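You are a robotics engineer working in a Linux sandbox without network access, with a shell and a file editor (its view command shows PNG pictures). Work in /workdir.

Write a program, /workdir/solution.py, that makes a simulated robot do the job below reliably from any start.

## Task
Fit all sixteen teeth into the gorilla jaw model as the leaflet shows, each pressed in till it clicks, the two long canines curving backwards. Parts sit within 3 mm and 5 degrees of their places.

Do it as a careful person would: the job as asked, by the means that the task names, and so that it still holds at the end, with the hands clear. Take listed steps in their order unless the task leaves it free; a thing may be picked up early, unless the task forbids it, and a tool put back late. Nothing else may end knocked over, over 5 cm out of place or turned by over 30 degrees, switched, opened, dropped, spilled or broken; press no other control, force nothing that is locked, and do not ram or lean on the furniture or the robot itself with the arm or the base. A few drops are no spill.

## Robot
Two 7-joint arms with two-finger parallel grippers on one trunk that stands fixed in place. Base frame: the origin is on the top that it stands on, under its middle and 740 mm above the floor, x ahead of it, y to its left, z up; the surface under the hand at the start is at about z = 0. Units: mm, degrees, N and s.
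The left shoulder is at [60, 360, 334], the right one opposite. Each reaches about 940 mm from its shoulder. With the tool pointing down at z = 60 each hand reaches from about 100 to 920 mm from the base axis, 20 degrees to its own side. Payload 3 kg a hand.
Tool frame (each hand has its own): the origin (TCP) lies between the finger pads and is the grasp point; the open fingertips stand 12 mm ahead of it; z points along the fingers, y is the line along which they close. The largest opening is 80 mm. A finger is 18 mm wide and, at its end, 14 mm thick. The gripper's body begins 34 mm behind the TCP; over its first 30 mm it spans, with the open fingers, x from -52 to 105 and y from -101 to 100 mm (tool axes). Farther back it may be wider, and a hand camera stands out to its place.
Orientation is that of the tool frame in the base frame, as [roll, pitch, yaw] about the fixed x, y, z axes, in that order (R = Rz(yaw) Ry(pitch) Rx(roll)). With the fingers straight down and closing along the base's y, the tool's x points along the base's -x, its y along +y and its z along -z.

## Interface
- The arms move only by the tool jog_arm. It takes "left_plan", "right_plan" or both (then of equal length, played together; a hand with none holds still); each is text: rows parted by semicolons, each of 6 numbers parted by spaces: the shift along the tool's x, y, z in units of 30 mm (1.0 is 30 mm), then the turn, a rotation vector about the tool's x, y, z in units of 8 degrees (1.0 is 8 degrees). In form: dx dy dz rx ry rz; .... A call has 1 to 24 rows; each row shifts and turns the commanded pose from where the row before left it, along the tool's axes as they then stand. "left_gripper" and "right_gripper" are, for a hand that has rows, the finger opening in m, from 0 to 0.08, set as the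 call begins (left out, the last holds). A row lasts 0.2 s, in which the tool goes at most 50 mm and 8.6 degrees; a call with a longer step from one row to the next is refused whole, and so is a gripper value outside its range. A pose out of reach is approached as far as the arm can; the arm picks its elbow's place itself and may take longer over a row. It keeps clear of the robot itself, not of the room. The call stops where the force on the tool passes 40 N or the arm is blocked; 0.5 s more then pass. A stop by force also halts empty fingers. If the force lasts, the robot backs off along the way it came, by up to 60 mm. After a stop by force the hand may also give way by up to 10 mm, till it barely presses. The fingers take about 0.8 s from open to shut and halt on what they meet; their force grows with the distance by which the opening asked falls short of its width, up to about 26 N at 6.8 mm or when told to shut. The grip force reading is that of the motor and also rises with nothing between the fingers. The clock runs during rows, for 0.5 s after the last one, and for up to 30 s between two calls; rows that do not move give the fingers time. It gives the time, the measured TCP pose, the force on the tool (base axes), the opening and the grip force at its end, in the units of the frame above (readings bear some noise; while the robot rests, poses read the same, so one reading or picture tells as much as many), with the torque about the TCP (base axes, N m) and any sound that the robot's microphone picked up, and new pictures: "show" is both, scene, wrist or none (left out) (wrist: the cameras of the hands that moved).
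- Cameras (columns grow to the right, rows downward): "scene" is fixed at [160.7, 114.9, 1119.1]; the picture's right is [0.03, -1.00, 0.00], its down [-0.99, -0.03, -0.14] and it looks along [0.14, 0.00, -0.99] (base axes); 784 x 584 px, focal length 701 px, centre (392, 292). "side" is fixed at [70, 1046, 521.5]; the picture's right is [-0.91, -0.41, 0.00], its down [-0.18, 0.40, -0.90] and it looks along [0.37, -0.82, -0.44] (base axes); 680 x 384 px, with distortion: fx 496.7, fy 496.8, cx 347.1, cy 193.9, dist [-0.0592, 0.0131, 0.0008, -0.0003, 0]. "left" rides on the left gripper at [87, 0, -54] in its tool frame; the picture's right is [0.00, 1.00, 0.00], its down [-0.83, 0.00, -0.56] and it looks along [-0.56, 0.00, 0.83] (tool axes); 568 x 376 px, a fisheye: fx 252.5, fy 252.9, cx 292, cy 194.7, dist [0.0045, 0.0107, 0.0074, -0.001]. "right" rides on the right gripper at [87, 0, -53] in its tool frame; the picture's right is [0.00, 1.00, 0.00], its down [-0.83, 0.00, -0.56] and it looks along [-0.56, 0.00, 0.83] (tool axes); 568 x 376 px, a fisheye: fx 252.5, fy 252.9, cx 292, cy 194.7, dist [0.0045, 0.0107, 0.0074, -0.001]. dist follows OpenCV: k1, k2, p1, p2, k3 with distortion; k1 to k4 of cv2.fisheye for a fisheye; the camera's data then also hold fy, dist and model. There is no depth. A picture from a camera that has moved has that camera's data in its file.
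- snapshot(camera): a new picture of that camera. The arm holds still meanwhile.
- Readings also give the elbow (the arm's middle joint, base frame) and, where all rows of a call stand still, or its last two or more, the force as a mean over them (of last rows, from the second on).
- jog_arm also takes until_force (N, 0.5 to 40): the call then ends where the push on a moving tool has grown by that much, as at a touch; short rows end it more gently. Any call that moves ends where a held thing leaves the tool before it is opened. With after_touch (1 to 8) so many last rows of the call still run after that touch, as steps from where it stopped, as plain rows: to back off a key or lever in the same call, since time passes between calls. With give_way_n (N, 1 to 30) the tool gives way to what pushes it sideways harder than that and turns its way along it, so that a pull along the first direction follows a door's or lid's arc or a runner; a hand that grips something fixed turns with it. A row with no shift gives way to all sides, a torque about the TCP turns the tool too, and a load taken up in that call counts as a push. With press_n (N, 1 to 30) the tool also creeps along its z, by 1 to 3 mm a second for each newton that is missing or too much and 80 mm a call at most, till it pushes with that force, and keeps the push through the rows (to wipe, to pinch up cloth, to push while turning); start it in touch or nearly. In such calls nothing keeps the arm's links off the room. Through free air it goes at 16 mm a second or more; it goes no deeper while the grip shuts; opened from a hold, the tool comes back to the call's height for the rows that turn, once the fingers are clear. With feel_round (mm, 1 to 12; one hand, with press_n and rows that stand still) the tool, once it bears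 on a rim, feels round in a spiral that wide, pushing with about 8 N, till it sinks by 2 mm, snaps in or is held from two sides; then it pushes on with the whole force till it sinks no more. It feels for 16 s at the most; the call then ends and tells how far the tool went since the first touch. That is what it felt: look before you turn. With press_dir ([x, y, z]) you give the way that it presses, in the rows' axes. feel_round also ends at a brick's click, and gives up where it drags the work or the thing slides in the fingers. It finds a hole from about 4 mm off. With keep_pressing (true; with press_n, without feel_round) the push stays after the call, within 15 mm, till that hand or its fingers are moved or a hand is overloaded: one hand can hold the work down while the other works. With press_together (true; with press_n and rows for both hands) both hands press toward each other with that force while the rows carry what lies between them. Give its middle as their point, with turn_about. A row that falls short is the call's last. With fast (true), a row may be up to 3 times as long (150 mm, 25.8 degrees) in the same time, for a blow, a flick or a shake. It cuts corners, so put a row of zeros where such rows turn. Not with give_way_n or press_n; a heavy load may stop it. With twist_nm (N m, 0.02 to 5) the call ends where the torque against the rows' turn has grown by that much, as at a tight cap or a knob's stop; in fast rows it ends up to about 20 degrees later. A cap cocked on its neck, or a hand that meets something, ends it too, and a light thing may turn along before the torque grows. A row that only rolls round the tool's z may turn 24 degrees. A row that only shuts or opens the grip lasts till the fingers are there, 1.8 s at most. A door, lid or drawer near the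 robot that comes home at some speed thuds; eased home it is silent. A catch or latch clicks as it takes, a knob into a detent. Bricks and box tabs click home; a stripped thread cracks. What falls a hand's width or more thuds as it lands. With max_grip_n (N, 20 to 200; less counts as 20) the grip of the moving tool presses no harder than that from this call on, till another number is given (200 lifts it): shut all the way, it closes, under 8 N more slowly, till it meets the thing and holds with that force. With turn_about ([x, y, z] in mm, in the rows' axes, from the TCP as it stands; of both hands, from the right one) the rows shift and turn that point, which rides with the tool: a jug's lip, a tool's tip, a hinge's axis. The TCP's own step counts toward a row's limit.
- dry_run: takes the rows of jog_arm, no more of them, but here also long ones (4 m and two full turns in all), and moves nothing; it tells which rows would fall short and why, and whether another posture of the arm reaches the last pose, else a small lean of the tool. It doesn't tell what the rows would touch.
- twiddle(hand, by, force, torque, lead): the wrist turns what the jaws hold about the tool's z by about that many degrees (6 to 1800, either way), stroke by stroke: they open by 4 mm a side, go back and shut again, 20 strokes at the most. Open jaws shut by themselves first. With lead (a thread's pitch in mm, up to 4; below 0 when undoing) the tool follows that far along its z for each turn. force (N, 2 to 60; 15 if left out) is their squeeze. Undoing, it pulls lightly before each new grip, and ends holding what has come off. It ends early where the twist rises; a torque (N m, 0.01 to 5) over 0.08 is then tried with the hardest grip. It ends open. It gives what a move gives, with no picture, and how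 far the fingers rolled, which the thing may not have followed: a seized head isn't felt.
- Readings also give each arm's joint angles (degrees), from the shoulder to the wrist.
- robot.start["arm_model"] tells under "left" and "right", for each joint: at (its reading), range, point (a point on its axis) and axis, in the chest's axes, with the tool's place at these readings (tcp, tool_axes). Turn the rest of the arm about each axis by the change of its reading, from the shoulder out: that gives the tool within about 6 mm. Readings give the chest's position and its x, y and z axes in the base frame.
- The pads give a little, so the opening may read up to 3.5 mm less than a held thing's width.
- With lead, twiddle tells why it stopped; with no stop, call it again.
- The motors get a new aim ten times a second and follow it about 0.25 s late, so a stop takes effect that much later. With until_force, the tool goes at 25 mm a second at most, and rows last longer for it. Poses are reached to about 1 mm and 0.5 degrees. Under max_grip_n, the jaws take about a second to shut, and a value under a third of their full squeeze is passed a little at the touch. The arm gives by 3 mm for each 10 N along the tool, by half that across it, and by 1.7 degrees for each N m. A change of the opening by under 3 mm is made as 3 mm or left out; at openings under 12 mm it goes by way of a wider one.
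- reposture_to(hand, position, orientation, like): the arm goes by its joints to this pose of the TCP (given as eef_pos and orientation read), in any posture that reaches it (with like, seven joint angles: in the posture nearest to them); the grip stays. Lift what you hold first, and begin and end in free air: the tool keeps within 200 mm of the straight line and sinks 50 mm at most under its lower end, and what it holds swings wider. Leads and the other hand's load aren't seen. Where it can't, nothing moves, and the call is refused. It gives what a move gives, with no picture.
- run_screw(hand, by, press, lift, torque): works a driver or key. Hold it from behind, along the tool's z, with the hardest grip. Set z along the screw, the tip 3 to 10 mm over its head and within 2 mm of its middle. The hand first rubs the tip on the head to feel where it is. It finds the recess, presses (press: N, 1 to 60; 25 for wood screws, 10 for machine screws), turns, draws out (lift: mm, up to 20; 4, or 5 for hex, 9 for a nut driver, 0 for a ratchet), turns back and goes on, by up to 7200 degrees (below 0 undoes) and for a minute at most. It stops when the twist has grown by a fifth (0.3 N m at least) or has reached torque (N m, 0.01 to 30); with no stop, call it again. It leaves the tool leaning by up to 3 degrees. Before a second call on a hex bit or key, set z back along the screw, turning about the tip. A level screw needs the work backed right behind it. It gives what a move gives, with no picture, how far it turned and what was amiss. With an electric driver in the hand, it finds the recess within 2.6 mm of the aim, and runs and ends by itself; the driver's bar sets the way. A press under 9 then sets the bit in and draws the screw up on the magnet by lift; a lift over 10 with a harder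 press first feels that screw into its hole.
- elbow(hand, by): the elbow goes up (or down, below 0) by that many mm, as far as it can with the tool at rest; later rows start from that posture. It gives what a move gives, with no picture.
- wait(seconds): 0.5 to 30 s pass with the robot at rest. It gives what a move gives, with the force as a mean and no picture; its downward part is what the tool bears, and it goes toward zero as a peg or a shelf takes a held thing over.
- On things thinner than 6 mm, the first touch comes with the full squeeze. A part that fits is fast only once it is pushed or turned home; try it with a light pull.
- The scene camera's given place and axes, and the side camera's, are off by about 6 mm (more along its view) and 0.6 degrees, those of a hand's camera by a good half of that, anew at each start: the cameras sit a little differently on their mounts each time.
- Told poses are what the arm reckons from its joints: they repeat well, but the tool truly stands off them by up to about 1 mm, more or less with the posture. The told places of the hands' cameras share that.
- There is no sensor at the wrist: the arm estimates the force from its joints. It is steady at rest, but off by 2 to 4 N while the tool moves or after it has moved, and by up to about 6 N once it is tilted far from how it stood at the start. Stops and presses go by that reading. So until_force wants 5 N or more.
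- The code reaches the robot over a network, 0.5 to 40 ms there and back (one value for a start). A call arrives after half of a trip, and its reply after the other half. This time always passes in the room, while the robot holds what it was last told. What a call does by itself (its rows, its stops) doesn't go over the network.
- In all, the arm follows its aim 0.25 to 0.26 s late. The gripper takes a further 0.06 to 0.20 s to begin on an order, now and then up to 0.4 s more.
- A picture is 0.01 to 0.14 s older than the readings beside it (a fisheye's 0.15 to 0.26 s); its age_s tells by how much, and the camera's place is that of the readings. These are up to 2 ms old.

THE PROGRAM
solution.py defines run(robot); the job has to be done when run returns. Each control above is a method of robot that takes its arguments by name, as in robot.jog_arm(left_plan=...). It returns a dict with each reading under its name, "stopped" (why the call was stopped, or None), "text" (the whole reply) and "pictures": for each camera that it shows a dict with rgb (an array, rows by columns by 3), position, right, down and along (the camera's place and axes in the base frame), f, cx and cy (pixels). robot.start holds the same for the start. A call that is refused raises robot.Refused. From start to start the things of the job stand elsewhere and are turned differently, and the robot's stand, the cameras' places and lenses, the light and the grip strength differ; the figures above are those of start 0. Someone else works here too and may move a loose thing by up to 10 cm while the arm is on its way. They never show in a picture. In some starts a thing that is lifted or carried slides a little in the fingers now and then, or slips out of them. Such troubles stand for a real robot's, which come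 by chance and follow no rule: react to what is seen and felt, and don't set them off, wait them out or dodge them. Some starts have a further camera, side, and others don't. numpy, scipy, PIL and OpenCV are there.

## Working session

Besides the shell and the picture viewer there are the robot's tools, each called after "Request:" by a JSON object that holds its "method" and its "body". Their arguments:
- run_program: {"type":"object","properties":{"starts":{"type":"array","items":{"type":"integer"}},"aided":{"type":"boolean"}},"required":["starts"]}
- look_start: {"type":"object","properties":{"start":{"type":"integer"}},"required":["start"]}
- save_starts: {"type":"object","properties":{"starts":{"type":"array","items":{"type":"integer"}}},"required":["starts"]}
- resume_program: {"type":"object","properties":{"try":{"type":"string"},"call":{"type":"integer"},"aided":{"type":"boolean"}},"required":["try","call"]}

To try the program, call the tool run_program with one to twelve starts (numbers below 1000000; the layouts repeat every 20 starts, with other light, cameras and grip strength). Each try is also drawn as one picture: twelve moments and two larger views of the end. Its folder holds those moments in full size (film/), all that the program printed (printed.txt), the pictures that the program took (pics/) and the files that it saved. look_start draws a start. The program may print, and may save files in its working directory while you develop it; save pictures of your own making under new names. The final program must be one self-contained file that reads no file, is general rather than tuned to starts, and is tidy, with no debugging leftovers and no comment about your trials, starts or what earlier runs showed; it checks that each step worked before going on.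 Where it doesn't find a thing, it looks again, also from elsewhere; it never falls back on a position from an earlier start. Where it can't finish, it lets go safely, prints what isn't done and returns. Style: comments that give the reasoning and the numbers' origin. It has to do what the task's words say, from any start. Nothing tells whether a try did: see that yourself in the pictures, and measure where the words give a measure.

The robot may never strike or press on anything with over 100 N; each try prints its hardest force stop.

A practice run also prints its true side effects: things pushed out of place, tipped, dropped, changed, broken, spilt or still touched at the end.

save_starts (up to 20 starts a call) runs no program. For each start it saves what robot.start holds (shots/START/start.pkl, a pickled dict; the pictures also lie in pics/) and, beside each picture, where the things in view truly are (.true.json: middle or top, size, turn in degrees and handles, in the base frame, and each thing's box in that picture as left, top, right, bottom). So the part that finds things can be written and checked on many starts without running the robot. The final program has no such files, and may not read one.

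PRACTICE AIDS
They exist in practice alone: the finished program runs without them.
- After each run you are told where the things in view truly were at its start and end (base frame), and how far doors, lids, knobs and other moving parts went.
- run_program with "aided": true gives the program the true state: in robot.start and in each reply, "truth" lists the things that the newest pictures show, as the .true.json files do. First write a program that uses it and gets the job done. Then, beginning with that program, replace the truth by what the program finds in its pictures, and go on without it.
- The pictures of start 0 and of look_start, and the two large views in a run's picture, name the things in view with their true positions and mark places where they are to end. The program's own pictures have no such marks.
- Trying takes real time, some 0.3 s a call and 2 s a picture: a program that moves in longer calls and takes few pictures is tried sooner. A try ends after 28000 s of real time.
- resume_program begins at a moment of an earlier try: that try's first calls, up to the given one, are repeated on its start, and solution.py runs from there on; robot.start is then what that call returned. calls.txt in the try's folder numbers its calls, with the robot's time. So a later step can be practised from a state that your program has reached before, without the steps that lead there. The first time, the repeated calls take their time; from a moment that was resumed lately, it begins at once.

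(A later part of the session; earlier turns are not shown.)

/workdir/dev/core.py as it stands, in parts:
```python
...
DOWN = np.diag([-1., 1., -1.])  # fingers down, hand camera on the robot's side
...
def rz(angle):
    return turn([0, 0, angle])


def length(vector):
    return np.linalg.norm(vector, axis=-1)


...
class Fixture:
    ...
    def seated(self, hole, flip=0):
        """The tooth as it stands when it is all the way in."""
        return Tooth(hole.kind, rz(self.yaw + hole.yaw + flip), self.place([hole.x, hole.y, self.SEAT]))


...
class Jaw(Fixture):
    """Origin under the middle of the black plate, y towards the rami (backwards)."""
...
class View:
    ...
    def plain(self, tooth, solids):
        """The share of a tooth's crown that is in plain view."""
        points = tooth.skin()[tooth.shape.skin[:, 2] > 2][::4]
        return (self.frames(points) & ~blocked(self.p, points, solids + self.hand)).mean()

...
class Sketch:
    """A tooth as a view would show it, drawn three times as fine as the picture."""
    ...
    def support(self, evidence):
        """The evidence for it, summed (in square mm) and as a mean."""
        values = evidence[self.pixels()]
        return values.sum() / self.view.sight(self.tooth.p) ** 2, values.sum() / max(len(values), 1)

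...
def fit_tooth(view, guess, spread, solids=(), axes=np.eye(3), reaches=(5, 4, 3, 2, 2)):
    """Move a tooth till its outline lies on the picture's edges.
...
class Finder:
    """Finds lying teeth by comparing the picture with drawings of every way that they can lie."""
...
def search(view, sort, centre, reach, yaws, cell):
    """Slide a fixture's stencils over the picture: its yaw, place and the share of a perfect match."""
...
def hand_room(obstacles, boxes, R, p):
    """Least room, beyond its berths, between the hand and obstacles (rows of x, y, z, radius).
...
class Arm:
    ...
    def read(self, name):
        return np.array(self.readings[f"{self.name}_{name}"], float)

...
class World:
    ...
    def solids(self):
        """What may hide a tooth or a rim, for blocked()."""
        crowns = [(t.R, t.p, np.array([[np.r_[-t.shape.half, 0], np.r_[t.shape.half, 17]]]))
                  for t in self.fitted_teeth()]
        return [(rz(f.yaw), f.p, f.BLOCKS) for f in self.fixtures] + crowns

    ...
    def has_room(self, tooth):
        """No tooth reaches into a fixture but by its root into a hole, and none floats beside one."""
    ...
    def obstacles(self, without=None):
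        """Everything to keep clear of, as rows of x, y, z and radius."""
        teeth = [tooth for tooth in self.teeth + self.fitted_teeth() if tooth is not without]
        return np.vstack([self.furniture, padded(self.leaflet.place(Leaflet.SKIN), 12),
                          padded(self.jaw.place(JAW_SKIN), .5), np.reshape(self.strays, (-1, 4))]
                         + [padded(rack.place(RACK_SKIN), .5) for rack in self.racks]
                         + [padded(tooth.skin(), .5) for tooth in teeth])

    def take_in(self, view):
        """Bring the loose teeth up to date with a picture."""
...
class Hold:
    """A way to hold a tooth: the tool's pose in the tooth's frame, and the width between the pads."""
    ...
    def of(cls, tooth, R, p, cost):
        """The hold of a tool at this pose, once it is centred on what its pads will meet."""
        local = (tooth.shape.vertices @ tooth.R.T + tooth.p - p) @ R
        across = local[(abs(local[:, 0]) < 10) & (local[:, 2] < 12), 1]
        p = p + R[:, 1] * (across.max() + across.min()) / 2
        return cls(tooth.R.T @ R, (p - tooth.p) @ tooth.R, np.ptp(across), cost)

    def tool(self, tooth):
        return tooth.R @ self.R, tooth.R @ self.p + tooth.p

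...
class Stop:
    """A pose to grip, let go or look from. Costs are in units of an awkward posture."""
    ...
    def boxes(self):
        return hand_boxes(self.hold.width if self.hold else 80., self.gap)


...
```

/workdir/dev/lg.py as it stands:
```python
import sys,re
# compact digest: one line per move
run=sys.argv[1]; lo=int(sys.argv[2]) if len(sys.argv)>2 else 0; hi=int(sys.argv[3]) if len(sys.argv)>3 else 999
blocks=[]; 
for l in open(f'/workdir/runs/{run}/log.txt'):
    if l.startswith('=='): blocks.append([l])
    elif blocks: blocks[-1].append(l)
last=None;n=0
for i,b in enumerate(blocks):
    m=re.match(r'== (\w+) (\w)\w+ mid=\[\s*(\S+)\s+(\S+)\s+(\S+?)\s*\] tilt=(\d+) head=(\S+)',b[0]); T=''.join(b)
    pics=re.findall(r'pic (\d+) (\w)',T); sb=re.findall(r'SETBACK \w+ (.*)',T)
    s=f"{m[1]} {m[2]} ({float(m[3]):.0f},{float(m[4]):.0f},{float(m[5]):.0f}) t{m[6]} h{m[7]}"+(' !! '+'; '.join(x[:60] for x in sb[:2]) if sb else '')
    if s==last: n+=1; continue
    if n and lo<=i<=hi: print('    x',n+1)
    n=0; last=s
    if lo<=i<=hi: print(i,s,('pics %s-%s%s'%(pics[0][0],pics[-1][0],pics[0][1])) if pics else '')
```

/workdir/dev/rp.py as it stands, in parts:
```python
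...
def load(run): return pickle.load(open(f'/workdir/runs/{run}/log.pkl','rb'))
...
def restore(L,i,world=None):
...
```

Request:
{"method": "run_program", "body": {"starts": [1,2,3,4,5,6], "aided": true}}

```text
start 1: the program ran to its end; ended at 1450 s after 863 calls; force stops 0; side effects: none; picture: runs/017_start1/film.png
truly, at the start (base frame, mm): gorilla jaw model middle [294.0, -56.0, 47.0], turned -103.0 degrees; molar tooth middle [308.0, 107.0, 12.0], turned -118.0 degrees; incisor tooth middle [471.0, -181.0, 9.0], turned 32.0 degrees; canine tooth middle [509.0, -9.0, 11.0], turned 118.0 degrees; premolar tooth middle [418.0, 337.0, 10.0], turned -105.0 degrees; molar tooth middle [484.0, 168.0, 12.0], turned -45.0 degrees; incisor tooth middle [325.0, 352.0, 9.0], turned -7.0 degrees; molar tooth middle [298.0, 314.0, 12.0], turned 100.0 degrees; premolar tooth middle [486.0, 39.0, 10.0], turned 160.0 degrees; molar tooth middle [442.0, -448.0, 11.0], turned 61.0 degrees; premolar tooth middle [479.0, -307.0, 10.0], turned -89.0 degrees; incisor tooth middle [533.0, -300.0, 7.0], turned 4.0 degrees; molar tooth middle [298.0, -257.0, 11.0], turned 64.0 degrees; premolar tooth middle [331.0, -378.0, 10.0], turned -80.0 degrees; canine tooth middle [558.0, -464.0, 11.0], turned -142.0 degrees; molar tooth middle [342.0, -451.0, 11.0], turned -161.0 degrees
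truly, at the end (base frame, mm): gorilla jaw model middle [294.0, -57.0, 47.0], turned -103.0 degrees; molar tooth middle [333.0, -117.0, 52.0], turned 77.0 degrees; incisor tooth middle [206.0, -9.0, 55.0], turned -103.0 degrees; canine tooth middle [201.0, -86.0, 63.0], turned -105.0 degrees; premolar tooth middle [248.0, -98.0, 53.0], turned -103.0 degrees; molar tooth middle [274.0, -104.0, 52.0], turned -103.0 degrees; incisor tooth middle [200.0, -26.0, 55.0], turned 77.0 degrees; molar tooth middle [296.0, -6.0, 52.0], turned 77.0 degrees; premolar tooth middle [270.0, 0.0, 53.0], turned 77.0 degrees; molar tooth middle [356.0, -20.0, 52.0], turned -103.0 degrees; premolar tooth middle [249.0, 5.0, 53.0], turned 78.0 degrees; incisor tooth middle [193.0, -61.0, 55.0], turned -102.0 degrees; molar tooth middle [303.0, -111.0, 52.0], turned 77.0 degrees; premolar tooth middle [226.0, -93.0, 53.0], turned -103.0 degrees; canine tooth middle [223.0, 10.0, 63.0], turned -102.0 degrees; molar tooth middle [326.0, -13.0, 52.0], turned -104.0 degrees
Beginning anew: the right arm didn't get to its aim.
Beginning anew: the right arm didn't get to its aim.
Beginning anew: the canine can't be brought anywhere as it is held.
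All sixteen teeth have clicked home.
calls 863 pics 102 fitted 16 cpu 139

start 2: the program ran to its end; ended at 1449 s after 836 calls; force stops 0; side effects: none; picture: runs/017_start2/film.png
truly, at the start (base frame, mm): gorilla jaw model middle [423.0, -10.0, 47.0], turned -90.0 degrees; molar tooth middle [474.0, 247.0, 11.0], turned 92.0 degrees; incisor tooth middle [321.0, 139.0, 9.0], turned -105.0 degrees; canine tooth middle [483.0, 437.0, 11.0], turned 171.0 degrees; premolar tooth middle [295.0, 266.0, 10.0], turned 76.0 degrees; molar tooth middle [494.0, 308.0, 12.0], turned -122.0 degrees; incisor tooth middle [467.0, 180.0, 7.0], turned 129.0 degrees; molar tooth middle [440.0, 136.0, 13.0], turned 109.0 degrees; premolar tooth middle [290.0, 127.0, 10.0], turned 64.0 degrees; molar tooth middle [291.0, -272.0, 11.0], turned -5.0 degrees; premolar tooth middle [310.0, -178.0, 10.0], turned -121.0 degrees; incisor tooth middle [329.0, -363.0, 7.0], turned 17.0 degrees; molar tooth middle [520.0, -305.0, 11.0], turned 98.0 degrees; premolar tooth middle [436.0, -405.0, 10.0], turned 162.0 degrees; canine tooth middle [532.0, -197.0, 11.0], turned -111.0 degrees; molar tooth middle [497.0, -269.0, 11.0], turned -101.0 degrees
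truly, at the end (base frame, mm): gorilla jaw model middle [423.0, -10.0, 47.0], turned -90.0 degrees; molar tooth middle [445.0, 40.0, 52.0], turned 89.0 degrees; incisor tooth middle [326.0, 17.0, 55.0], turned -90.0 degrees; canine tooth middle [339.0, 39.0, 63.0], turned -90.0 degrees; premolar tooth middle [388.0, 40.0, 53.0], turned 90.0 degrees; molar tooth middle [414.0, 40.0, 52.0], turned 89.0 degrees; incisor tooth middle [326.0, -37.0, 55.0], turned 90.0 degrees; molar tooth middle [414.0, -60.0, 52.0], turned 90.0 degrees; premolar tooth middle [365.0, 40.0, 53.0], turned 90.0 degrees; molar tooth middle [475.0, -60.0, 52.0], turned -90.0 degrees; premolar tooth middle [365.0, -60.0, 53.0], turned 90.0 degrees; incisor tooth middle [324.0, -1.0, 55.0], turned -89.0 degrees; molar tooth middle [475.0, 40.0, 52.0], turned -90.0 degrees; premolar tooth middle [388.0, -60.0, 53.0], turned 90.0 degrees; canine tooth middle [339.0, -59.0, 63.0], turned -92.0 degrees; molar tooth middle [445.0, -60.0, 52.0], turned 90.0 degrees
Beginning anew: from close by, there is no room to take the molar.
All sixteen teeth have clicked home.
calls 836 pics 96 fitted 16 cpu 172

start 3: the program ran to its end; ended at 2178 s after 1186 calls; force stops 0; side effects: none; picture: runs/017_start3/film.png
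truly, at the start (base frame, mm): gorilla jaw model middle [379.0, 145.0, 47.0], turned -82.0 degrees; molar tooth middle [310.0, 297.0, 11.0], turned -34.0 degrees; incisor tooth middle [457.0, 533.0, 7.0], turned -95.0 degrees; canine tooth middle [344.0, 437.0, 11.0], turned 120.0 degrees; premolar tooth middle [482.0, 348.0, 10.0], turned -171.0 degrees; molar tooth middle [518.0, 401.0, 12.0], turned 10.0 degrees; incisor tooth middle [323.0, 383.0, 7.0], turned -75.0 degrees; molar tooth middle [486.0, 428.0, 12.0], turned -88.0 degrees; premolar tooth middle [435.0, 520.0, 10.0], turned 30.0 degrees; molar tooth middle [381.0, -253.0, 11.0], turned -152.0 degrees; premolar tooth middle [528.0, 0.0, 10.0], turned 74.0 degrees; incisor tooth middle [478.0, -198.0, 7.0], turned 106.0 degrees; molar tooth middle [477.0, -32.0, 11.0], turned -171.0 degrees; premolar tooth middle [328.0, -275.0, 10.0], turned 96.0 degrees; canine tooth middle [304.0, -166.0, 11.0], turned -50.0 degrees; molar tooth middle [490.0, -96.0, 11.0], turned -82.0 degrees
truly, at the end (base frame, mm): gorilla jaw model middle [380.0, 146.0, 47.0], turned -82.0 degrees; molar tooth middle [394.0, 198.0, 52.0], turned -82.0 degrees; incisor tooth middle [288.0, 105.0, 55.0], turned -82.0 degrees; canine tooth middle [347.0, 445.0, 12.0], turned 139.0 degrees; premolar tooth middle [352.0, 91.0, 53.0], turned -82.0 degrees; molar tooth middle [438.0, 104.0, 52.0], turned 98.0 degrees; incisor tooth middle [283.0, 122.0, 55.0], turned 97.0 degrees; molar tooth middle [363.0, 194.0, 52.0], turned -82.0 degrees; premolar tooth middle [329.0, 88.0, 53.0], turned -82.0 degrees; molar tooth middle [408.0, 99.0, 52.0], turned 99.0 degrees; premolar tooth middle [315.0, 187.0, 53.0], turned 98.0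 degrees; incisor tooth middle [281.0, 140.0, 55.0], turned 98.0 degrees; molar tooth middle [424.0, 202.0, 52.0], turned -81.0 degrees; premolar tooth middle [337.0, 190.0, 53.0], turned 99.0 degrees; canine tooth middle [290.0, 182.0, 63.0], turned -79.0 degrees; molar tooth middle [378.0, 95.0, 52.0], turned -82.0 degrees
Beginning anew: the incisor isn't where it was.
Beginning anew: the plan for the incisor doesn't settle.
Beginning anew: the incisor isn't where it was.
Beginning anew: the plan for the incisor doesn't settle.
Beginning anew: from close by, there is no room to take the incisor.
Beginning anew: the plan for the incisor doesn't settle.
Not done: canine.
calls 1186 pics 177 fitted 15 cpu 366

start 4: the program ran to its end; ended at 2111 s after 1277 calls; force stops 0; side effects: none; picture: runs/017_start4/film.png
truly, at the start (base frame, mm): gorilla jaw model middle [359.0, 65.0, 47.0], turned 100.0 degrees; molar tooth middle [519.0, 314.0, 11.0], turned -60.0 degrees; incisor tooth middle [360.0, 239.0, 7.0], turned 144.0 degrees; canine tooth middle [358.0, 500.0, 11.0], turned -115.0 degrees; premolar tooth middle [420.0, 216.0, 10.0], turned 171.0 degrees; molar tooth middle [302.0, 456.0, 11.0], turned -170.0 degrees; incisor tooth middle [457.0, 361.0, 9.0], turned 39.0 degrees; molar tooth middle [301.0, 324.0, 12.0], turned -48.0 degrees; premolar tooth middle [524.0, 252.0, 10.0], turned 83.0 degrees; molar tooth middle [492.0, -319.0, 11.0], turned -7.0 degrees; premolar tooth middle [326.0, -275.0, 10.0], turned -105.0 degrees; incisor tooth middle [460.0, -193.0, 7.0], turned 88.0 degrees; molar tooth middle [299.0, -97.0, 11.0], turned 84.0 degrees; premolar tooth middle [479.0, -112.0, 10.0], turned 27.0 degrees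; canine tooth middle [235.0, -194.0, 11.0], turned 130.0 degrees; molar tooth middle [231.0, -136.0, 11.0], turned 114.0 degrees
truly, at the end (base frame, mm): gorilla jaw model middle [359.0, 65.0, 47.0], turned 100.0 degrees; molar tooth middle [299.0, 106.0, 52.0], turned 99.0 degrees; incisor tooth middle [458.0, 73.0, 55.0], turned -81.0 degrees; canine tooth middle [450.0, 31.0, 63.0], turned 101.0 degrees; premolar tooth middle [425.0, 26.0, 53.0], turned 99.0 degrees; molar tooth middle [359.0, 116.0, 52.0], turned 99.0 degrees; incisor tooth middle [455.0, 91.0, 55.0], turned 99.0 degrees; molar tooth middle [329.0, 111.0, 52.0], turned -81.0 degrees; premolar tooth middle [402.0, 22.0, 53.0], turned -80.0 degrees; molar tooth middle [316.0, 7.0, 52.0], turned -80.0 degrees; premolar tooth middle [408.0, 124.0, 53.0], turned 99.0 degrees; incisor tooth middle [449.0, -201.0, 7.0], turned 76.0 degrees; molar tooth middle [346.0, 12.0, 52.0], turned -80.0 degrees; premolar tooth middle [386.0, 120.0, 53.0], turned -81.0 degrees; canine tooth middle [433.0, 128.0, 63.0], turned 101.0 degrees; molar tooth middle [376.0, 17.0, 52.0], turned -80.0 degrees
Beginning anew: from close by, there is no room to take the incisor.
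Beginning anew: from close by, there is no room to take the incisor.
Beginning anew: the fingers missed the incisor.
Beginning anew: the incisor isn't where it was.
Beginning anew: the incisor isn't where it was.
Beginning anew: the incisor isn't where it was.
Not done: incisor.
calls 1277 pics 190 fitted 15 cpu 196

start 5: the program ran to its end; ended at 1423 s after 803 calls; force stops 0; side effects: none; picture: runs/017_start5/film.png
truly, at the start (base frame, mm): gorilla jaw model middle [432.0, 121.0, 47.0], turned 94.0 degrees; molar tooth middle [374.0, 328.0, 28.0], turned -6.0 degrees; incisor tooth middle [330.0, 374.0, 7.0], turned 39.0 degrees; canine tooth middle [462.0, 269.0, 11.0], turned 127.0 degrees; premolar tooth middle [365.0, 265.0, 10.0], turned 127.0 degrees; molar tooth middle [519.0, 432.0, 12.0], turned -3.0 degrees; incisor tooth middle [329.0, 529.0, 9.0], turned -57.0 degrees; molar tooth middle [294.0, 323.0, 12.0], turned -163.0 degrees; premolar tooth middle [405.0, 518.0, 10.0], turned -146.0 degrees; molar tooth middle [338.0, -263.0, 11.0], turned 154.0 degrees; premolar tooth middle [337.0, -16.0, 10.0], turned -87.0 degrees; incisor tooth middle [284.0, -100.0, 7.0], turned 134.0 degrees; molar tooth middle [333.0, -206.0, 11.0], turned -93.0 degrees; premolar tooth middle [515.0, -245.0, 10.0], turned 155.0 degrees; canine tooth middle [434.0, -87.0, 39.0], turned 1.0 degrees; molar tooth middle [514.0, -150.0, 11.0], turned -106.0 degrees
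truly, at the end (base frame, mm): gorilla jaw model middle [432.0, 121.0, 47.0], turned 94.0 degrees; molar tooth middle [383.0, 67.0, 52.0], turned 94.0 degrees; incisor tooth middle [530.0, 136.0, 55.0], turned -86.0 degrees; canine tooth middle [512.0, 175.0, 63.0], turned 91.0 degrees; premolar tooth middle [464.0, 173.0, 53.0], turned 93.0 degrees; molar tooth middle [414.0, 69.0, 52.0], turned -87.0 degrees; incisor tooth middle [527.0, 154.0, 55.0], turned -85.0 degrees; molar tooth middle [444.0, 71.0, 52.0], turned -86.0 degrees; premolar tooth middle [486.0, 175.0, 53.0], turned 94.0 degrees; molar tooth middle [377.0, 167.0, 52.0], turned 93.0 degrees; premolar tooth middle [493.0, 75.0, 53.0], turned 95.0 degrees; incisor tooth middle [530.0, 101.0, 55.0], turned 93.0 degrees; molar tooth middle [407.0, 169.0, 52.0], turned 93.0 degrees; premolar tooth middle [471.0, 73.0, 53.0], turned 95.0 degrees; canine tooth middle [519.0, 78.0, 63.0], turned 92.0 degrees; molar tooth middle [437.0, 171.0, 52.0], turned 94.0 degrees
All sixteen teeth have clicked home.
calls 803 pics 91 fitted 16 cpu 170

start 6: the program ran to its end; ended at 1730 s after 951 calls; force stops 0; side effects: none; picture: runs/017_start6/film.png
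truly, at the start (base frame, mm): gorilla jaw model middle [423.0, 90.0, 47.0], turned -90.0 degrees; molar tooth middle [322.0, 315.0, 11.0], turned 43.0 degrees; incisor tooth middle [377.0, -47.0, 7.0], turned -26.0 degrees; canine tooth middle [267.0, 525.0, 11.0], turned 93.0 degrees; premolar tooth middle [388.0, 218.0, 10.0], turned -44.0 degrees; molar tooth middle [304.0, 404.0, 12.0], turned -139.0 degrees; incisor tooth middle [495.0, 299.0, 9.0], turned 34.0 degrees; molar tooth middle [418.0, 500.0, 12.0], turned 44.0 degrees; premolar tooth middle [290.0, 229.0, 10.0], turned 119.0 degrees; molar tooth middle [481.0, -198.0, 12.0], turned 155.0 degrees; premolar tooth middle [472.0, -285.0, 10.0], turned -121.0 degrees; incisor tooth middle [529.0, -51.0, 7.0], turned 1.0 degrees; molar tooth middle [535.0, -144.0, 11.0], turned 58.0 degrees; premolar tooth middle [527.0, -220.0, 10.0], turned -4.0 degrees; canine tooth middle [495.0, -27.0, 11.0], turned 59.0 degrees; molar tooth middle [322.0, -158.0, 11.0], turned 83.0 degrees
truly, at the end (base frame, mm): gorilla jaw model middle [423.0, 94.0, 47.0], turned -89.0 degrees; molar tooth middle [475.0, 45.0, 52.0], turned 92.0 degrees; incisor tooth middle [326.0, 66.0, 55.0], turned -89.0 degrees; canine tooth middle [338.0, 142.0, 63.0], turned -91.0 degrees; premolar tooth middle [364.0, 143.0, 53.0], turned 91.0 degrees; molar tooth middle [414.0, 44.0, 52.0], turned 91.0 degrees; incisor tooth middle [324.0, 102.0, 55.0], turned -90.0 degrees; molar tooth middle [443.0, 145.0, 52.0], turned -90.0 degrees; premolar tooth middle [365.0, 43.0, 53.0], turned -89.0 degrees; molar tooth middle [474.0, 145.0, 52.0], turned -89.0 degrees; premolar tooth middle [386.0, 144.0, 53.0], turned 91.0 degrees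; incisor tooth middle [324.0, 84.0, 55.0], turned 91.0 degrees; molar tooth middle [445.0, 45.0, 52.0], turned 91.0 degrees; premolar tooth middle [388.0, 44.0, 53.0], turned -90.0 degrees; canine tooth middle [340.0, 44.0, 63.0], turned -90.0 degrees; molar tooth middle [413.0, 144.0, 52.0], turned 92.0 degrees
Beginning anew: the left arm didn't get to its aim.
Beginning anew: from close by, there is no room to take the incisor.
Beginning anew: from close by, there is no room to take the incisor.
Beginning anew: from close by, there is no room to take the incisor.
Beginning anew: from close by, there is no room to take the incisor.
Beginning anew: from close by, there is no room to take the incisor.
All sixteen teeth have clicked home.
calls 951 pics 112 fitted 16 cpu 258
```

```bash
cd /workdir; for s in 3 4; do echo START $s; python dev/lg.py 017_start$s | awk '$1>=20' | cut -c1-150; done; for s in 1 2 5 6; do echo START $s; python dev/lg.py 017_start$s | grep '!!\|drag\|shift' | cut -c1-150; done; grep -c "left the tool" runs/017_start*/log.txt
```

```text
START 3
20 shift p (533,-2,10) t78 h-17 pics 56-56r
21 stand_up p (590,-300,10) t78 h-17 pics 57-58r
22 fit p (439,-191,34) t0 h0 pics 59-60r
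23 shift i (459,530,8) t86 h-73 !! the incisor isn't where it was pics 61-62l
24 shift i (458,531,8) t87 h-73 !! the plan for the incisor doesn't settle pics 63-65l
25 shift i (459,531,8) t87 h-73 !! the incisor isn't where it was pics 66-67l
26 shift i (458,531,8) t86 h-73 !! the plan for the incisor doesn't settle pics 68-70l
27 drag p (438,516,10) t78 h-60 pics 71-72l
28 shift p (414,540,11) t77 h-60 pics 73-73l
29 stand_up p (380,660,11) t77 h60 pics 74-75l
30 fit p (379,-99,34) t0 h0 pics 76-78r
31 stand_up i (432,-286,7) t88 h-127 pics 79-80r
32 fit i (424,-44,34) t0 h0 pics 81-82r
33 shift i (478,-200,8) t85 h-95 pics 83-83l
34 stand_up i (560,-240,8) t85 h-95 pics 84-85r
35 fit i (424,-44,34) t0 h0 pics 86-87r
36 shift i (459,531,8) t88 h-74 pics 88-88l
37 shift i (325,386,8) t86 h83 !! from close by, there is no room to take the incisor pics 89-91r
38 shift i (324,387,7) t88 h83 !! the plan for the incisor doesn't settle pics 92-94r
39 shift i (324,387,8) t85 h82 pics 95-97l
40 stand_up i (320,600,8) t85 h82 pics 98-99l
41 fit i (425,-43,34) t0 h0 pics 100-101r
42 stand_up i (470,601,8) t87 h17 !! the incisor isn't where it was pics 102-102l
43 stand_up i (376,616,8) t85 h5 pics 103-104l
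44 fit i (425,-43,34) t0 h0 pics 105-107r
45 shift c (303,-162,11) t96 h-78 pics 108-108l
46 stand_up c (260,-150,11) t96 h-18 pics 109-110l
47 fit c (429,-93,34) t0 h0 pics 111-112r
48 shift c (344,432,12) t95 h91 !! the left arm didn't get to its aim pics 113-136l
49 shift c (345,441,12) t95 h46 !! the canine isn't where it was pics 137-137l
    x 8
57 shift c (345,441,12) t95 h46 !! the canine isn't where it was; no move pics 145-176l
START 4
20 fit p (421,-240,34) t0 h0 pics 57-59l
21 shift i (459,-196,8) t85 h-112 !! from close by, there is no room to take the incisor pics 60-60r
22 shift i (459,-260,8) t87 h-115 pics 61-61l
23 stand_up i (560,-180,8) t87 h-55 pics 62-63r
24 fit i (423,-92,34) t0 h0 pics 64-65l
25 shift i (356,240,7) t85 h167 pics 66-66r
26 stand_up i (230,240,7) t85 h47 pics 67-68r
27 fit i (423,-91,34) t0 h0 pics 69-70l
28 shift i (459,358,8) t93 h-50 pics 71-72l
29 stand_up i (530,450,8) t93 h40 pics 73-74l
30 fit i (370,-191,34) t0 h0 pics 75-76l
31 shift i (459,-196,7) t86 h-113 !! from close by, there is no room to take the incisor pics 77-77l
32 shift i (460,-196,8) t87 h-114 !! the fingers missed the incisor pics 78-79l
33 stand_up i (444,-204,35) t81 h-131 !! the incisor isn't where it was pics 80-81r
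34 stand_up i (442,-205,35) t81 h-134 !! the incisor isn't where it was pics 82-83l
35 stand_up i (442,-205,35) t80 h-133 !! the incisor isn't where it was pics 84-88l
36 stand_up i (445,-225,36) t88 h-129 !! the incisor isn't where it was; no move pics 89-112l
37 stand_up i (445,-204,35) t79 h-132 !! the incisor isn't where it was; no move pics 113-151l
38 stand_up i (445,-205,35) t79 h-133 !! the incisor isn't where it was; no move pics 152-177r
39 stand_up c (235,-197,12) t96 h101 pics 178-181r
40 fit c (414,-142,34) t0 h0 pics 182-183r
41 shift c (362,503,12) t96 h-144 pics 184-184l
42 stand_up c (380,570,12) t96 h96 pics 185-186l
43 fit c (414,-141,34) t0 h0 pics 187-189r
START 1
10 shift m (480,163,15) t70 h-135 pics 37-37l
17 shift p (474,-307,10) t78 h-179 pics 51-51r
20 shift p (326,-379,10) t78 h-169 pics 56-56r
28 fit i (424,217,34) t0 h0 !! the right arm didn't get to its aim pics 73-76r
29 shift i (323,-338,8) t89 h-146 pics 77-77r
32 shift i (234,70,9) t94 h-165 pics 82-82r
35 stand_up c (562,-463,12) t95 h-170 !! the right arm didn't get to its aim pics 88-89r
38 shift c (508,-14,12) t95 h90 pics 94-94r
40 fit c (419,-279,35) t0 h0 !! the canine can't be brought anywhere as it is held pics 97-98l
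START 2
2 stand_up m (500,-263,13) t65 h78 !! from close by, there is no room to take the molar pics 21-21r
5 shift m (473,241,14) t67 h-91 pics 26-26l
10 shift m (446,137,15) t70 h13 pics 35-35l
13 shift m (489,311,15) t69 h148 pics 40-40l
18 shift p (295,125,10) t78 h-26 pics 50-50r
21 shift p (438,-400,10) t78 h71 pics 55-55r
24 shift p (306,-176,10) t78 h150 pics 60-60l
29 shift i (326,-363,7) t86 h175 pics 70-70r
32 shift i (385,-143,8) t85 h58 pics 75-75r
35 shift i (468,176,7) t86 h-73 pics 80-81r
START 5
3 shift m (518,427,15) t69 h-93 pics 23-23l
6 shift m (292,329,14) t68 h106 pics 28-28r
9 shift m (333,-200,14) t65 h87 pics 33-33l
12 shift m (516,-144,13) t67 h73 pics 38-38l
17 shift p (332,-17,10) t78 h-177 pics 48-48l
20 shift p (369,268,10) t80 h37 pics 53-53l
23 shift p (402,523,10) t78 h124 pics 58-58l
30 shift i (334,377,7) t85 h18 pics 72-72l
33 shift i (328,527,8) t95 h-147 pics 77-77l
37 shift c (461,265,12) t96 h99 pics 85-85l
START 6
6 stand_up m (422,496,15) t69 h-47 !! the left arm didn't get to its aim pics 29-30l
9 shift m (301,408,15) t70 h130 pics 35-35l
12 shift m (322,-164,14) t65 h-98 pics 40-40l
17 shift p (468,-282,10) t77 h149 pics 50-50l
20 shift p (384,215,10) t78 h-135 pics 55-55r
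23 shift p (295,232,10) t78 h29 pics 60-60r
28 shift i (497,296,8) t94 h-56 pics 70-70l
31 shift i (381,-47,8) t88 h-4 !! from close by, there is no room to take the incisor pics 75-75r
32 shift i (380,-48,8) t86 h-5 !! from close by, there is no room to take the incisor pics 76-76r
33 shift i (380,-48,8) t87 h-4 !! from close by, there is no room to take the incisor pics 77-77r
34 shift i (381,-47,7) t85 h-5 !! from close by, there is no room to take the incisor pics 78-78l
35 drag c (493,-30,12) t96 h31 pics 79-80r
36 shift i (527,-50,8) t87 h159 pics 81-81l
39 shift i (381,-47,8) t88 h-4 !! from close by, there is no room to take the incisor pics 86-86r
40 shift i (381,-48,8) t86 h-5 !! from close by, there is no room to take the incisor pics 87-88r
41 shift i (381,-47,8) t85 h-3 pics 89-89l
46 stand_up c (110,676,12) t97 h-26 !! the canine isn't where it was pics 99-99l
47 shift c (464,-24,12) t105 h25 !! the left arm didn't get to its aim pics 100-104r
48 shift c (465,-21,12) t102 h-23 pics 105-105r
runs/017_start1/log.txt:3
runs/017_start2/log.txt:0
runs/017_start3/log.txt:1
runs/017_start4/log.txt:0
runs/017_start5/log.txt:0
runs/017_start6/log.txt:2
```

```bash
cd /workdir && b(){ awk -v K=$2 '/^== /{n++} n==K+1' runs/017_start$1/log.txt | grep -v "^PRINT" | cut -c1-230 | head -${3:-14}; }; b 3 48 9; b 3 49; echo; b 4 32; b 4 33 5; echo; b 1 28;  b 1 35; b 1 40; echo; b 6 47; python dev/rp.py 017_start3 61,63,64,65,137,138 3 2.5 190,130,400,300
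```

```text
== shift canine mid=[343.9 431.9  12.4] tilt=95 head=91 floor=0.0 trust=2.06 fail=1 t=1703 cpu=280
   [916] pic 113 left
  took canine mid=[344.3 432.2  12. ] tilt=98 head=92 floor=0.0 trust=1.27 fail=1 left p=[340.6 434.2  22.8] lean=30 slack=5.5 w=58.4 cost=15.2 drop=0.0 gap 38.5  | err=[ 0.2 -0.3  0.4] true c tilt=96
   [920] jog_arm left p=[340.4 434.9  68.3] F=[-0.5 -0.4 -0.5] gap=0.0 heard=None stop=stopped in row 2 (left hand): the held thing left the tool; the commanded pose is now the measured one
!! SETBACK advance the left arm didn't get to its aim
   [927] pic 114 left
   [930] pic 115 left
   [933] pic 116 left
   [936] pic 117 left
== shift canine mid=[344.8 440.6  12. ] tilt=95 head=46 floor=0.0 trust=0.25 fail=1 t=1859 cpu=293
   [1018] pic 137 left
!! SETBACK advance the canine isn't where it was

== shift incisor mid=[ 459.5 -195.7    7.8] tilt=87 head=-114 floor=0.0 trust=1.68 fail=3 t=1083 cpu=121
   [655] pic 78 left
!! SETBACK advance the fingers missed the incisor
   [663] pic 79 left
== stand_up incisor mid=[ 444.3 -204.3   35.2] tilt=81 head=-131 floor=27.7 trust=0.39 fail=1 t=1111 cpu=124
   [669] pic 80 right
!! SETBACK advance the incisor isn't where it was
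   [677] pic 81 left

== fit incisor mid=[424.2 216.7  33.8] tilt=0 head=0 floor=0.0 trust=0.50 fail=2 t=1001 cpu=99
   [612] pic 73 right
  refresh Rack True [ 0.1  1.  -0.9] -0.12
  took incisor mid=[423.8 218.   32.9] tilt=0 head=-84 floor=0.0 trust=1.73 fail=2 right p=[423.8 218.   41.9] lean=0 slack=5.5 w=17.0 cost=3.1 drop=0.0 gap 15.5  | err=[-0.2 -0.  -1.3] true i tilt=0
   [617] reposture_to right p=[306.  111.3 164.8] F=[ 0.7 -0.2  0.3] gap=0.0 heard=thud stop=stopped (right hand): the held thing left the tool; the commanded pose is now the measured one
!! SETBACK advance the right arm didn't get to its aim
   [621] pic 74 right
   [624] pic 75 right
   [628] pic 76 right
== stand_up canine mid=[ 561.6 -463.4   12. ] tilt=95 head=-170 floor=0.0 trust=1.30 fail=1 t=1220 cpu=121
   [741] pic 88 right
  took canine mid=[ 562.4 -463.4   12.5] tilt=96 head=-171 floor=0.0 trust=1.67 fail=1 right p=[ 559.4 -463.9   16.5] lean=45 slack=5.5 w=26.1 cost=9.7 drop=0.0 gap 25.0  | err=[-0.1 -0.1  1. ] true c tilt=96
   [745] jog_arm right p=[ 559.1 -464.3  116.5] F=[ 0.7 -0.7  0.1] gap=0.0 heard=None stop=stopped in row 4 (right hand): the held thing left the tool; the commanded pose is now the measured one
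!! SETBACK advance the right arm didn't get to its aim
   [751] pic 89 right
== fit canine mid=[ 419.4 -279.4   34.8] tilt=0 head=0 floor=0.0 trust=0.50 fail=3 t=1366 cpu=136
   [820] pic 97 left
  refresh Rack True [ 1.9  0.2 -0.8] 0.16
  took canine mid=[ 420.8 -278.8   34.1] tilt=0 head=-168 floor=0.0 trust=1.66 fail=3 left p=[ 419.9 -272.9   43.1] lean=0 slack=5.5 w=24.0 cost=4.0 drop=0.0 gap 22.5  | err=[-0.2  0.2 -0.4] true c tilt=0
   [828] pic 98 left
  in hand: shift [ 3.1 -0.1  1.9] turn [-1.3  1.5  0.3] support 0.91  | err=[ 0.2 -0.2 -0.2] true c tilt=2
  refresh Jaw True [-0.8  0.9  0. ] 0.02
!! SETBACK advance the canine can't be brought anywhere as it is held

== shift canine mid=[464.4 -24.   12.3] tilt=105 head=25 floor=0.0 trust=1.35 fail=1 t=1562 cpu=242
   [863] pic 100 right
   [870] pic 101 left
   [874] pic 102 left
  took canine mid=[465.5 -22.8  12.4] tilt=105 head=26 floor=0.0 trust=1.51 fail=1 left p=[465.1 -26.9  22.8] lean=30 slack=5.5 w=52.2 cost=13.4 drop=0.0 gap 24.8  | err=[1.5 1.1 0.2] true c tilt=105
   [878] jog_arm left p=[465.4 -26.7  71.4] F=[-1.5 -0.1 -1. ] gap=0.0 heard=None stop=stopped in row 3 (left hand): the held thing left the tool; the commanded pose is now the measured one
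!! SETBACK advance the left arm didn't get to its aim
   [886] pic 103 left
   [892] pic 104 left
```

View /workdir/v/o.png

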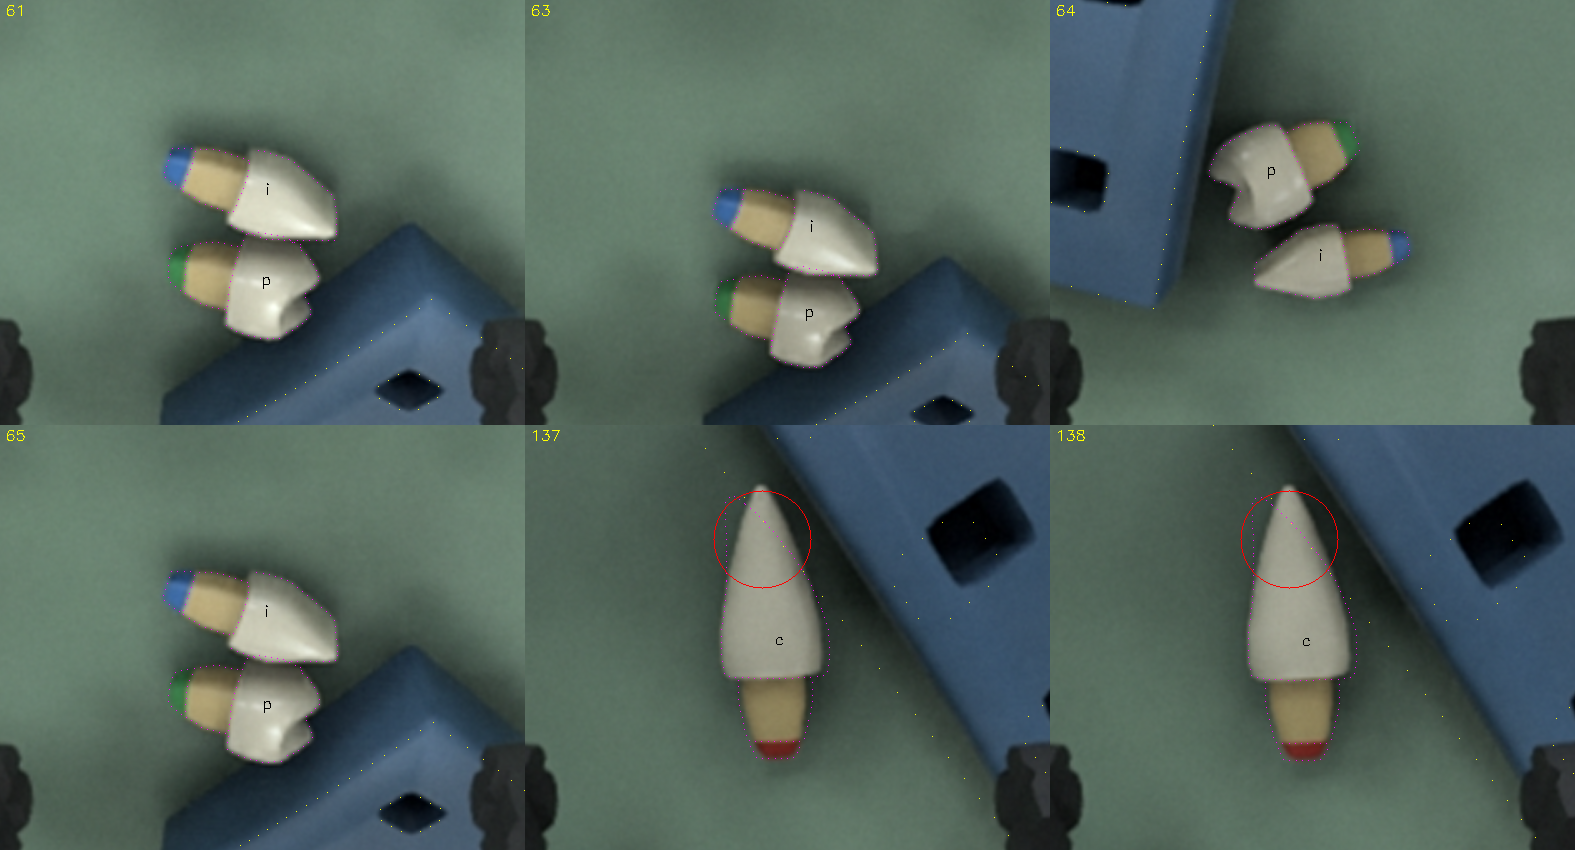

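```bash
cd /workdir && python dev/rp.py 017_start4 77,78,79,80,82,84 3 2.5 190,110,400,280; cat > /tmp/t.py <<'E'
exec(open('/workdir/dev/rp.py').read().split("if __name__")[0])
L=load('017_start3')
job,arm,v=restore(L,61); w=job.world
t=min(w.teeth,key=lambda t:length(t.middle-(459,530,8))); t.trust=0; w.take_in(v)
print([(u.kind,u.middle,round(u.trust,2),length(u.middle-t.middle)) for u in w.teeth if length(u.middle-t.middle)<40])
E
python /tmp/t.py; python - <<'E'
import re,glob
for f in sorted(glob.glob('/workdir/runs/017_*/log.txt')):
    T=open(f).read().split('\n== ')
    for b in T:
        if b.startswith('shift'):
            m=re.search(r'took (\w).*lean=(\d+) slack=(\S+) w=(\S+) .* gap (\S+)',b)
            if m: print(m[1],'L'+m[2],m[3],m[4],'%.1f'%(float(m[5])-float(m[4])),'X' if 'left the tool' in b else '',end=' | ')
E
```

```text
[('incisor', array([459. , 530.3,   7.8]), 0, np.float64(0.0)), ('premolar', array([437.9, 515.6,  10.4]), 1.37, np.float64(25.850201574215916))]
m L0 5.5 28.0 -1.7  | p L0 5.5 23.2 -1.6 X | p L30 2.5 23.1 -1.7  | i L30 5.5 16.7 -1.8  | i L0 5.5 40.4 -1.5  | c L0 5.5 27.4 -1.5  | m L0 5.5 32.5 -1.3  | m L0 5.5 37.4 -1.5  | m L0 5.5 26.0 -1.1  | p L0 5.5 36.2 -1.1  | p L0 5.5 23.2 -1.5  | p L0 5.5 24.0 -1.8  | i L30 5.5 16.7 -1.5  | i L0 5.5 17.7 -1.4  | i L30 5.5 24.3 -1.7  | m L0 5.5 35.2 -1.5  | m L0 5.5 26.8 -1.6  | m L0 5.5 37.6 -1.7  | p L30 5.5 37.1 -1.6  | p L0 5.5 23.2 -1.4  | p L0 5.5 23.2 -1.4  | i L0 5.5 39.9 -1.0  | i L0 5.5 16.9 -1.4  | i L30 5.5 24.3 -1.7  | c L0 5.5 26.1 -1.3  | c L30 5.5 58.4 -19.9 X | m L30 5.5 29.6 -1.8  | i L0 5.5 39.7 -1.1  | i L0 5.5 39.9 -1.0  | i L0 2.5 15.8 -1.1  | c L30 5.5 26.0 -0.9  | m L0 5.5 26.7 -1.6  | m L0 5.5 26.0 -1.4  | m L0 5.5 37.0 -2.2  | m L0 5.5 29.7 -1.9  | p L30 5.5 24.7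 -1.7  | p L30 5.5 24.7 -2.8  | p L30 5.5 25.9 -2.1  | i L30 5.5 18.0 -2.1  | i L0 5.5 15.9 -2.1  | c L0 5.5 26.1 -1.5  | m L30 5.5 27.8 -1.5  | m L0 5.5 37.6 -2.0  | p L0 5.5 24.9 -1.5  | p L0 5.5 25.0 -1.6  | p L0 5.5 24.0 -1.7  | i L0 5.5 16.0 -1.6  | i L30 5.5 24.2 -1.9  | i L0 5.5 38.6 -1.5  | c L30 5.5 52.2 -27.4 X | c L30 5.5 43.4 -19.6  | 
```

View /workdir/v/o.png

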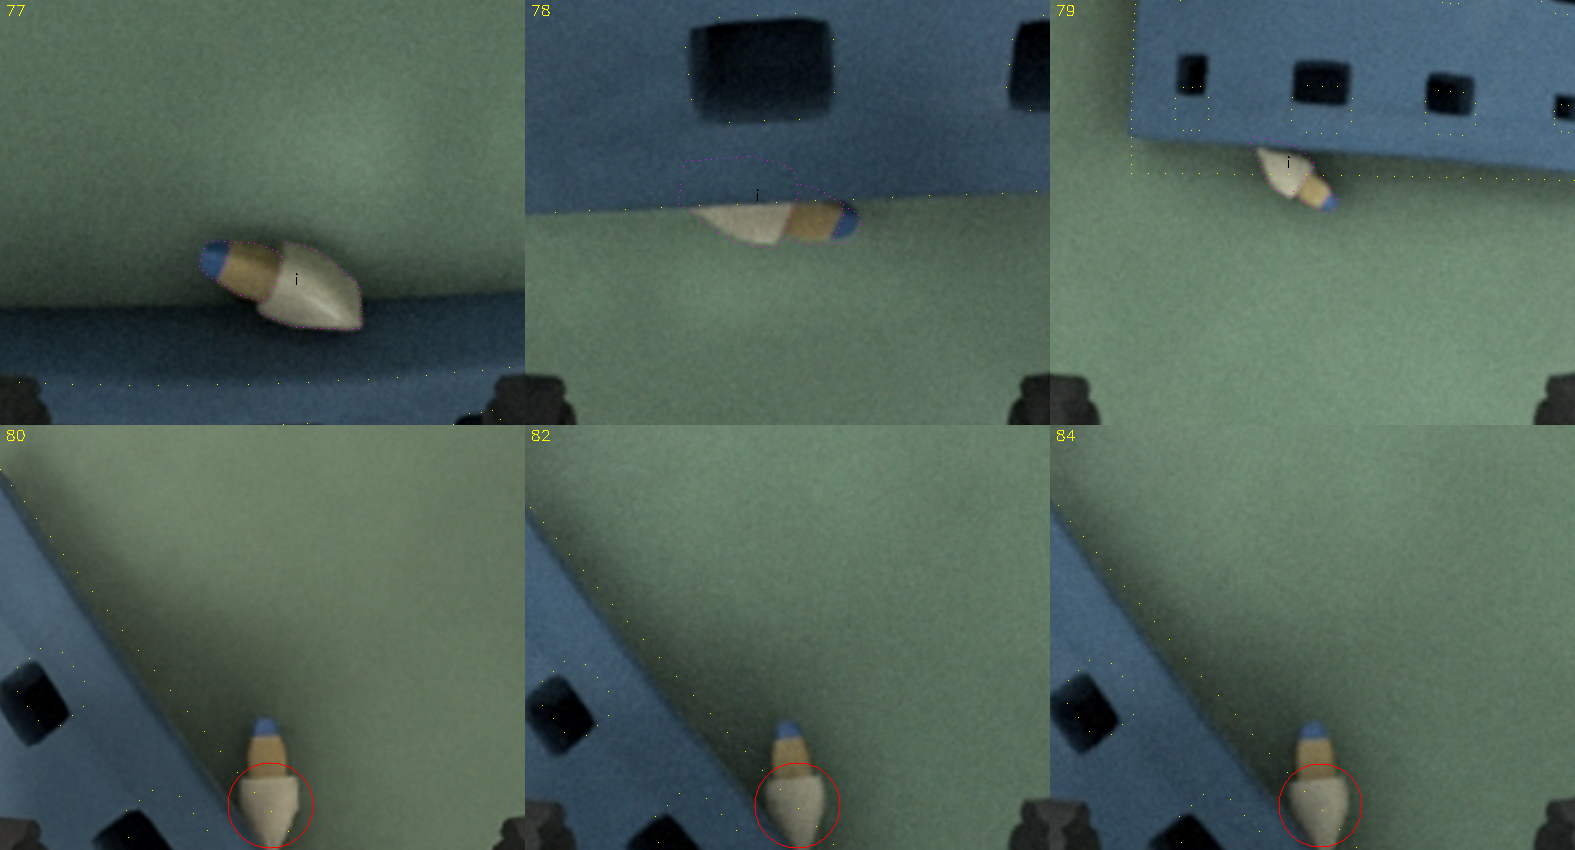

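```bash
cd /workdir && cat > /tmp/t.py <<'E'
exec(open('/workdir/dev/rp.py').read().split("if __name__")[0])
L=load('017_start3')
job,arm,v=restore(L,61); w=job.world
t=min(w.teeth,key=lambda t:length(t.middle-(459,530,8))); t.trust=0
bf=Finder.best_fit
def spy(view,evidence,options,world,solids):
    for g,s in options:
        u,met=fit_tooth(view,g,s,solids,reaches=(4,3,2,2)); print('   ',u.kind,u.middle,u.floor,round(u.tilt),round(met,2),np.round(Sketch(view,u).support(evidence),2),world.has_room(u))
    r=bf(view,evidence,options,world,solids); print('->',r and (r.kind,r.middle,r.trust)); return r
Finder.best_fit=staticmethod(spy)
w.take_in(v)
print(t.middle, v.plain(t,w.solids()), Sketch(v,t).support(v.evidence))
# window for the canine
w.fitted=Jaw.SOCKETS[:14]; ob=w.obstacles()
seat=w.jaw.seated(Jaw.SOCKETS[14])
for h in (15.5,18,20,22):
  out=[]
  for sh in np.arange(3,11):
    row=seat.R@rz(90); R=row@DOWN; hold=Hold.of(seat,R,seat.p+row@(sh,0,h),0); s=Stop(*hold.tool(seat),0,hold,3.5); s2=replace(s,slack=2.)
    out.append((hand_room(ob,s.boxes(),s.R,s.p),hand_room(ob,s2.boxes(),s.R,s.p)))
  print(h,np.array(out).T)
E
python /tmp/t.py
```

```text
    premolar [450.  522.6  11.8] 0.0 84 0.19 [531.1   0.8] True
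    molar [455.5 524.6  13.4] 0.0 68 0.23 [500.6   0.6] True
    premolar [443.9 516.6  11.1] 0.0 83 0.17 [525.1   0.8] True
    molar [456.  524.5  14.5] 0.0 67 0.19 [484.9   0.6] True
    molar [455.2 522.4  14.8] 0.0 69 0.24 [483.2   0.6] True
-> None
    premolar [437.9 515.6  10.4] 0.0 78 0.92 [709.6   1.1] True
    premolar [438.9 516.1  11.1] 0.0 78 0.86 [692.   1.] True
    molar [450.8 522.4  14.8] 0.0 73 0.21 [519.3   0.6] True
    molar [451.6 521.7  14. ] 0.0 68 0.17 [490.7   0.6] True
    molar [453.  523.9  16.1] 0.0 78 0.29 [468.    0.6] True
-> ('premolar', array([437.9, 515.6,  10.4]), 1.3748770296780852)
[459.  530.3   7.8] 1.0 (np.float64(504.94890887976254), np.float32(0.9499008))
15.5 [[-1.5 -1.5 -0.9  0.1  1.1  1.   0.9 -0. ]
 [-1.5 -1.5 -0.9  0.1  1.1  1.   0.9 -0. ]]
18 [[-1.5 -1.5 -0.8  0.2  1.1  0.7  0.7 -0.1]
 [-1.5 -1.5 -0.8  0.2  1.1  0.7  0.7 -0.1]]
20 [[-1.5 -1.5 -0.8  0.2  1.1  0.7  0.7 -0.1]
 [-1.5 -1.5 -0.8  0.2  1.1  0.7  0.7 -0.1]]
22 [[-1.5 -0.9 -0.6  0.3  1.2  0.8  0.7 -0. ]
 [-1.5 -0.9 -0.6  0.3  1.2  0.8  0.7 -0. ]]
```

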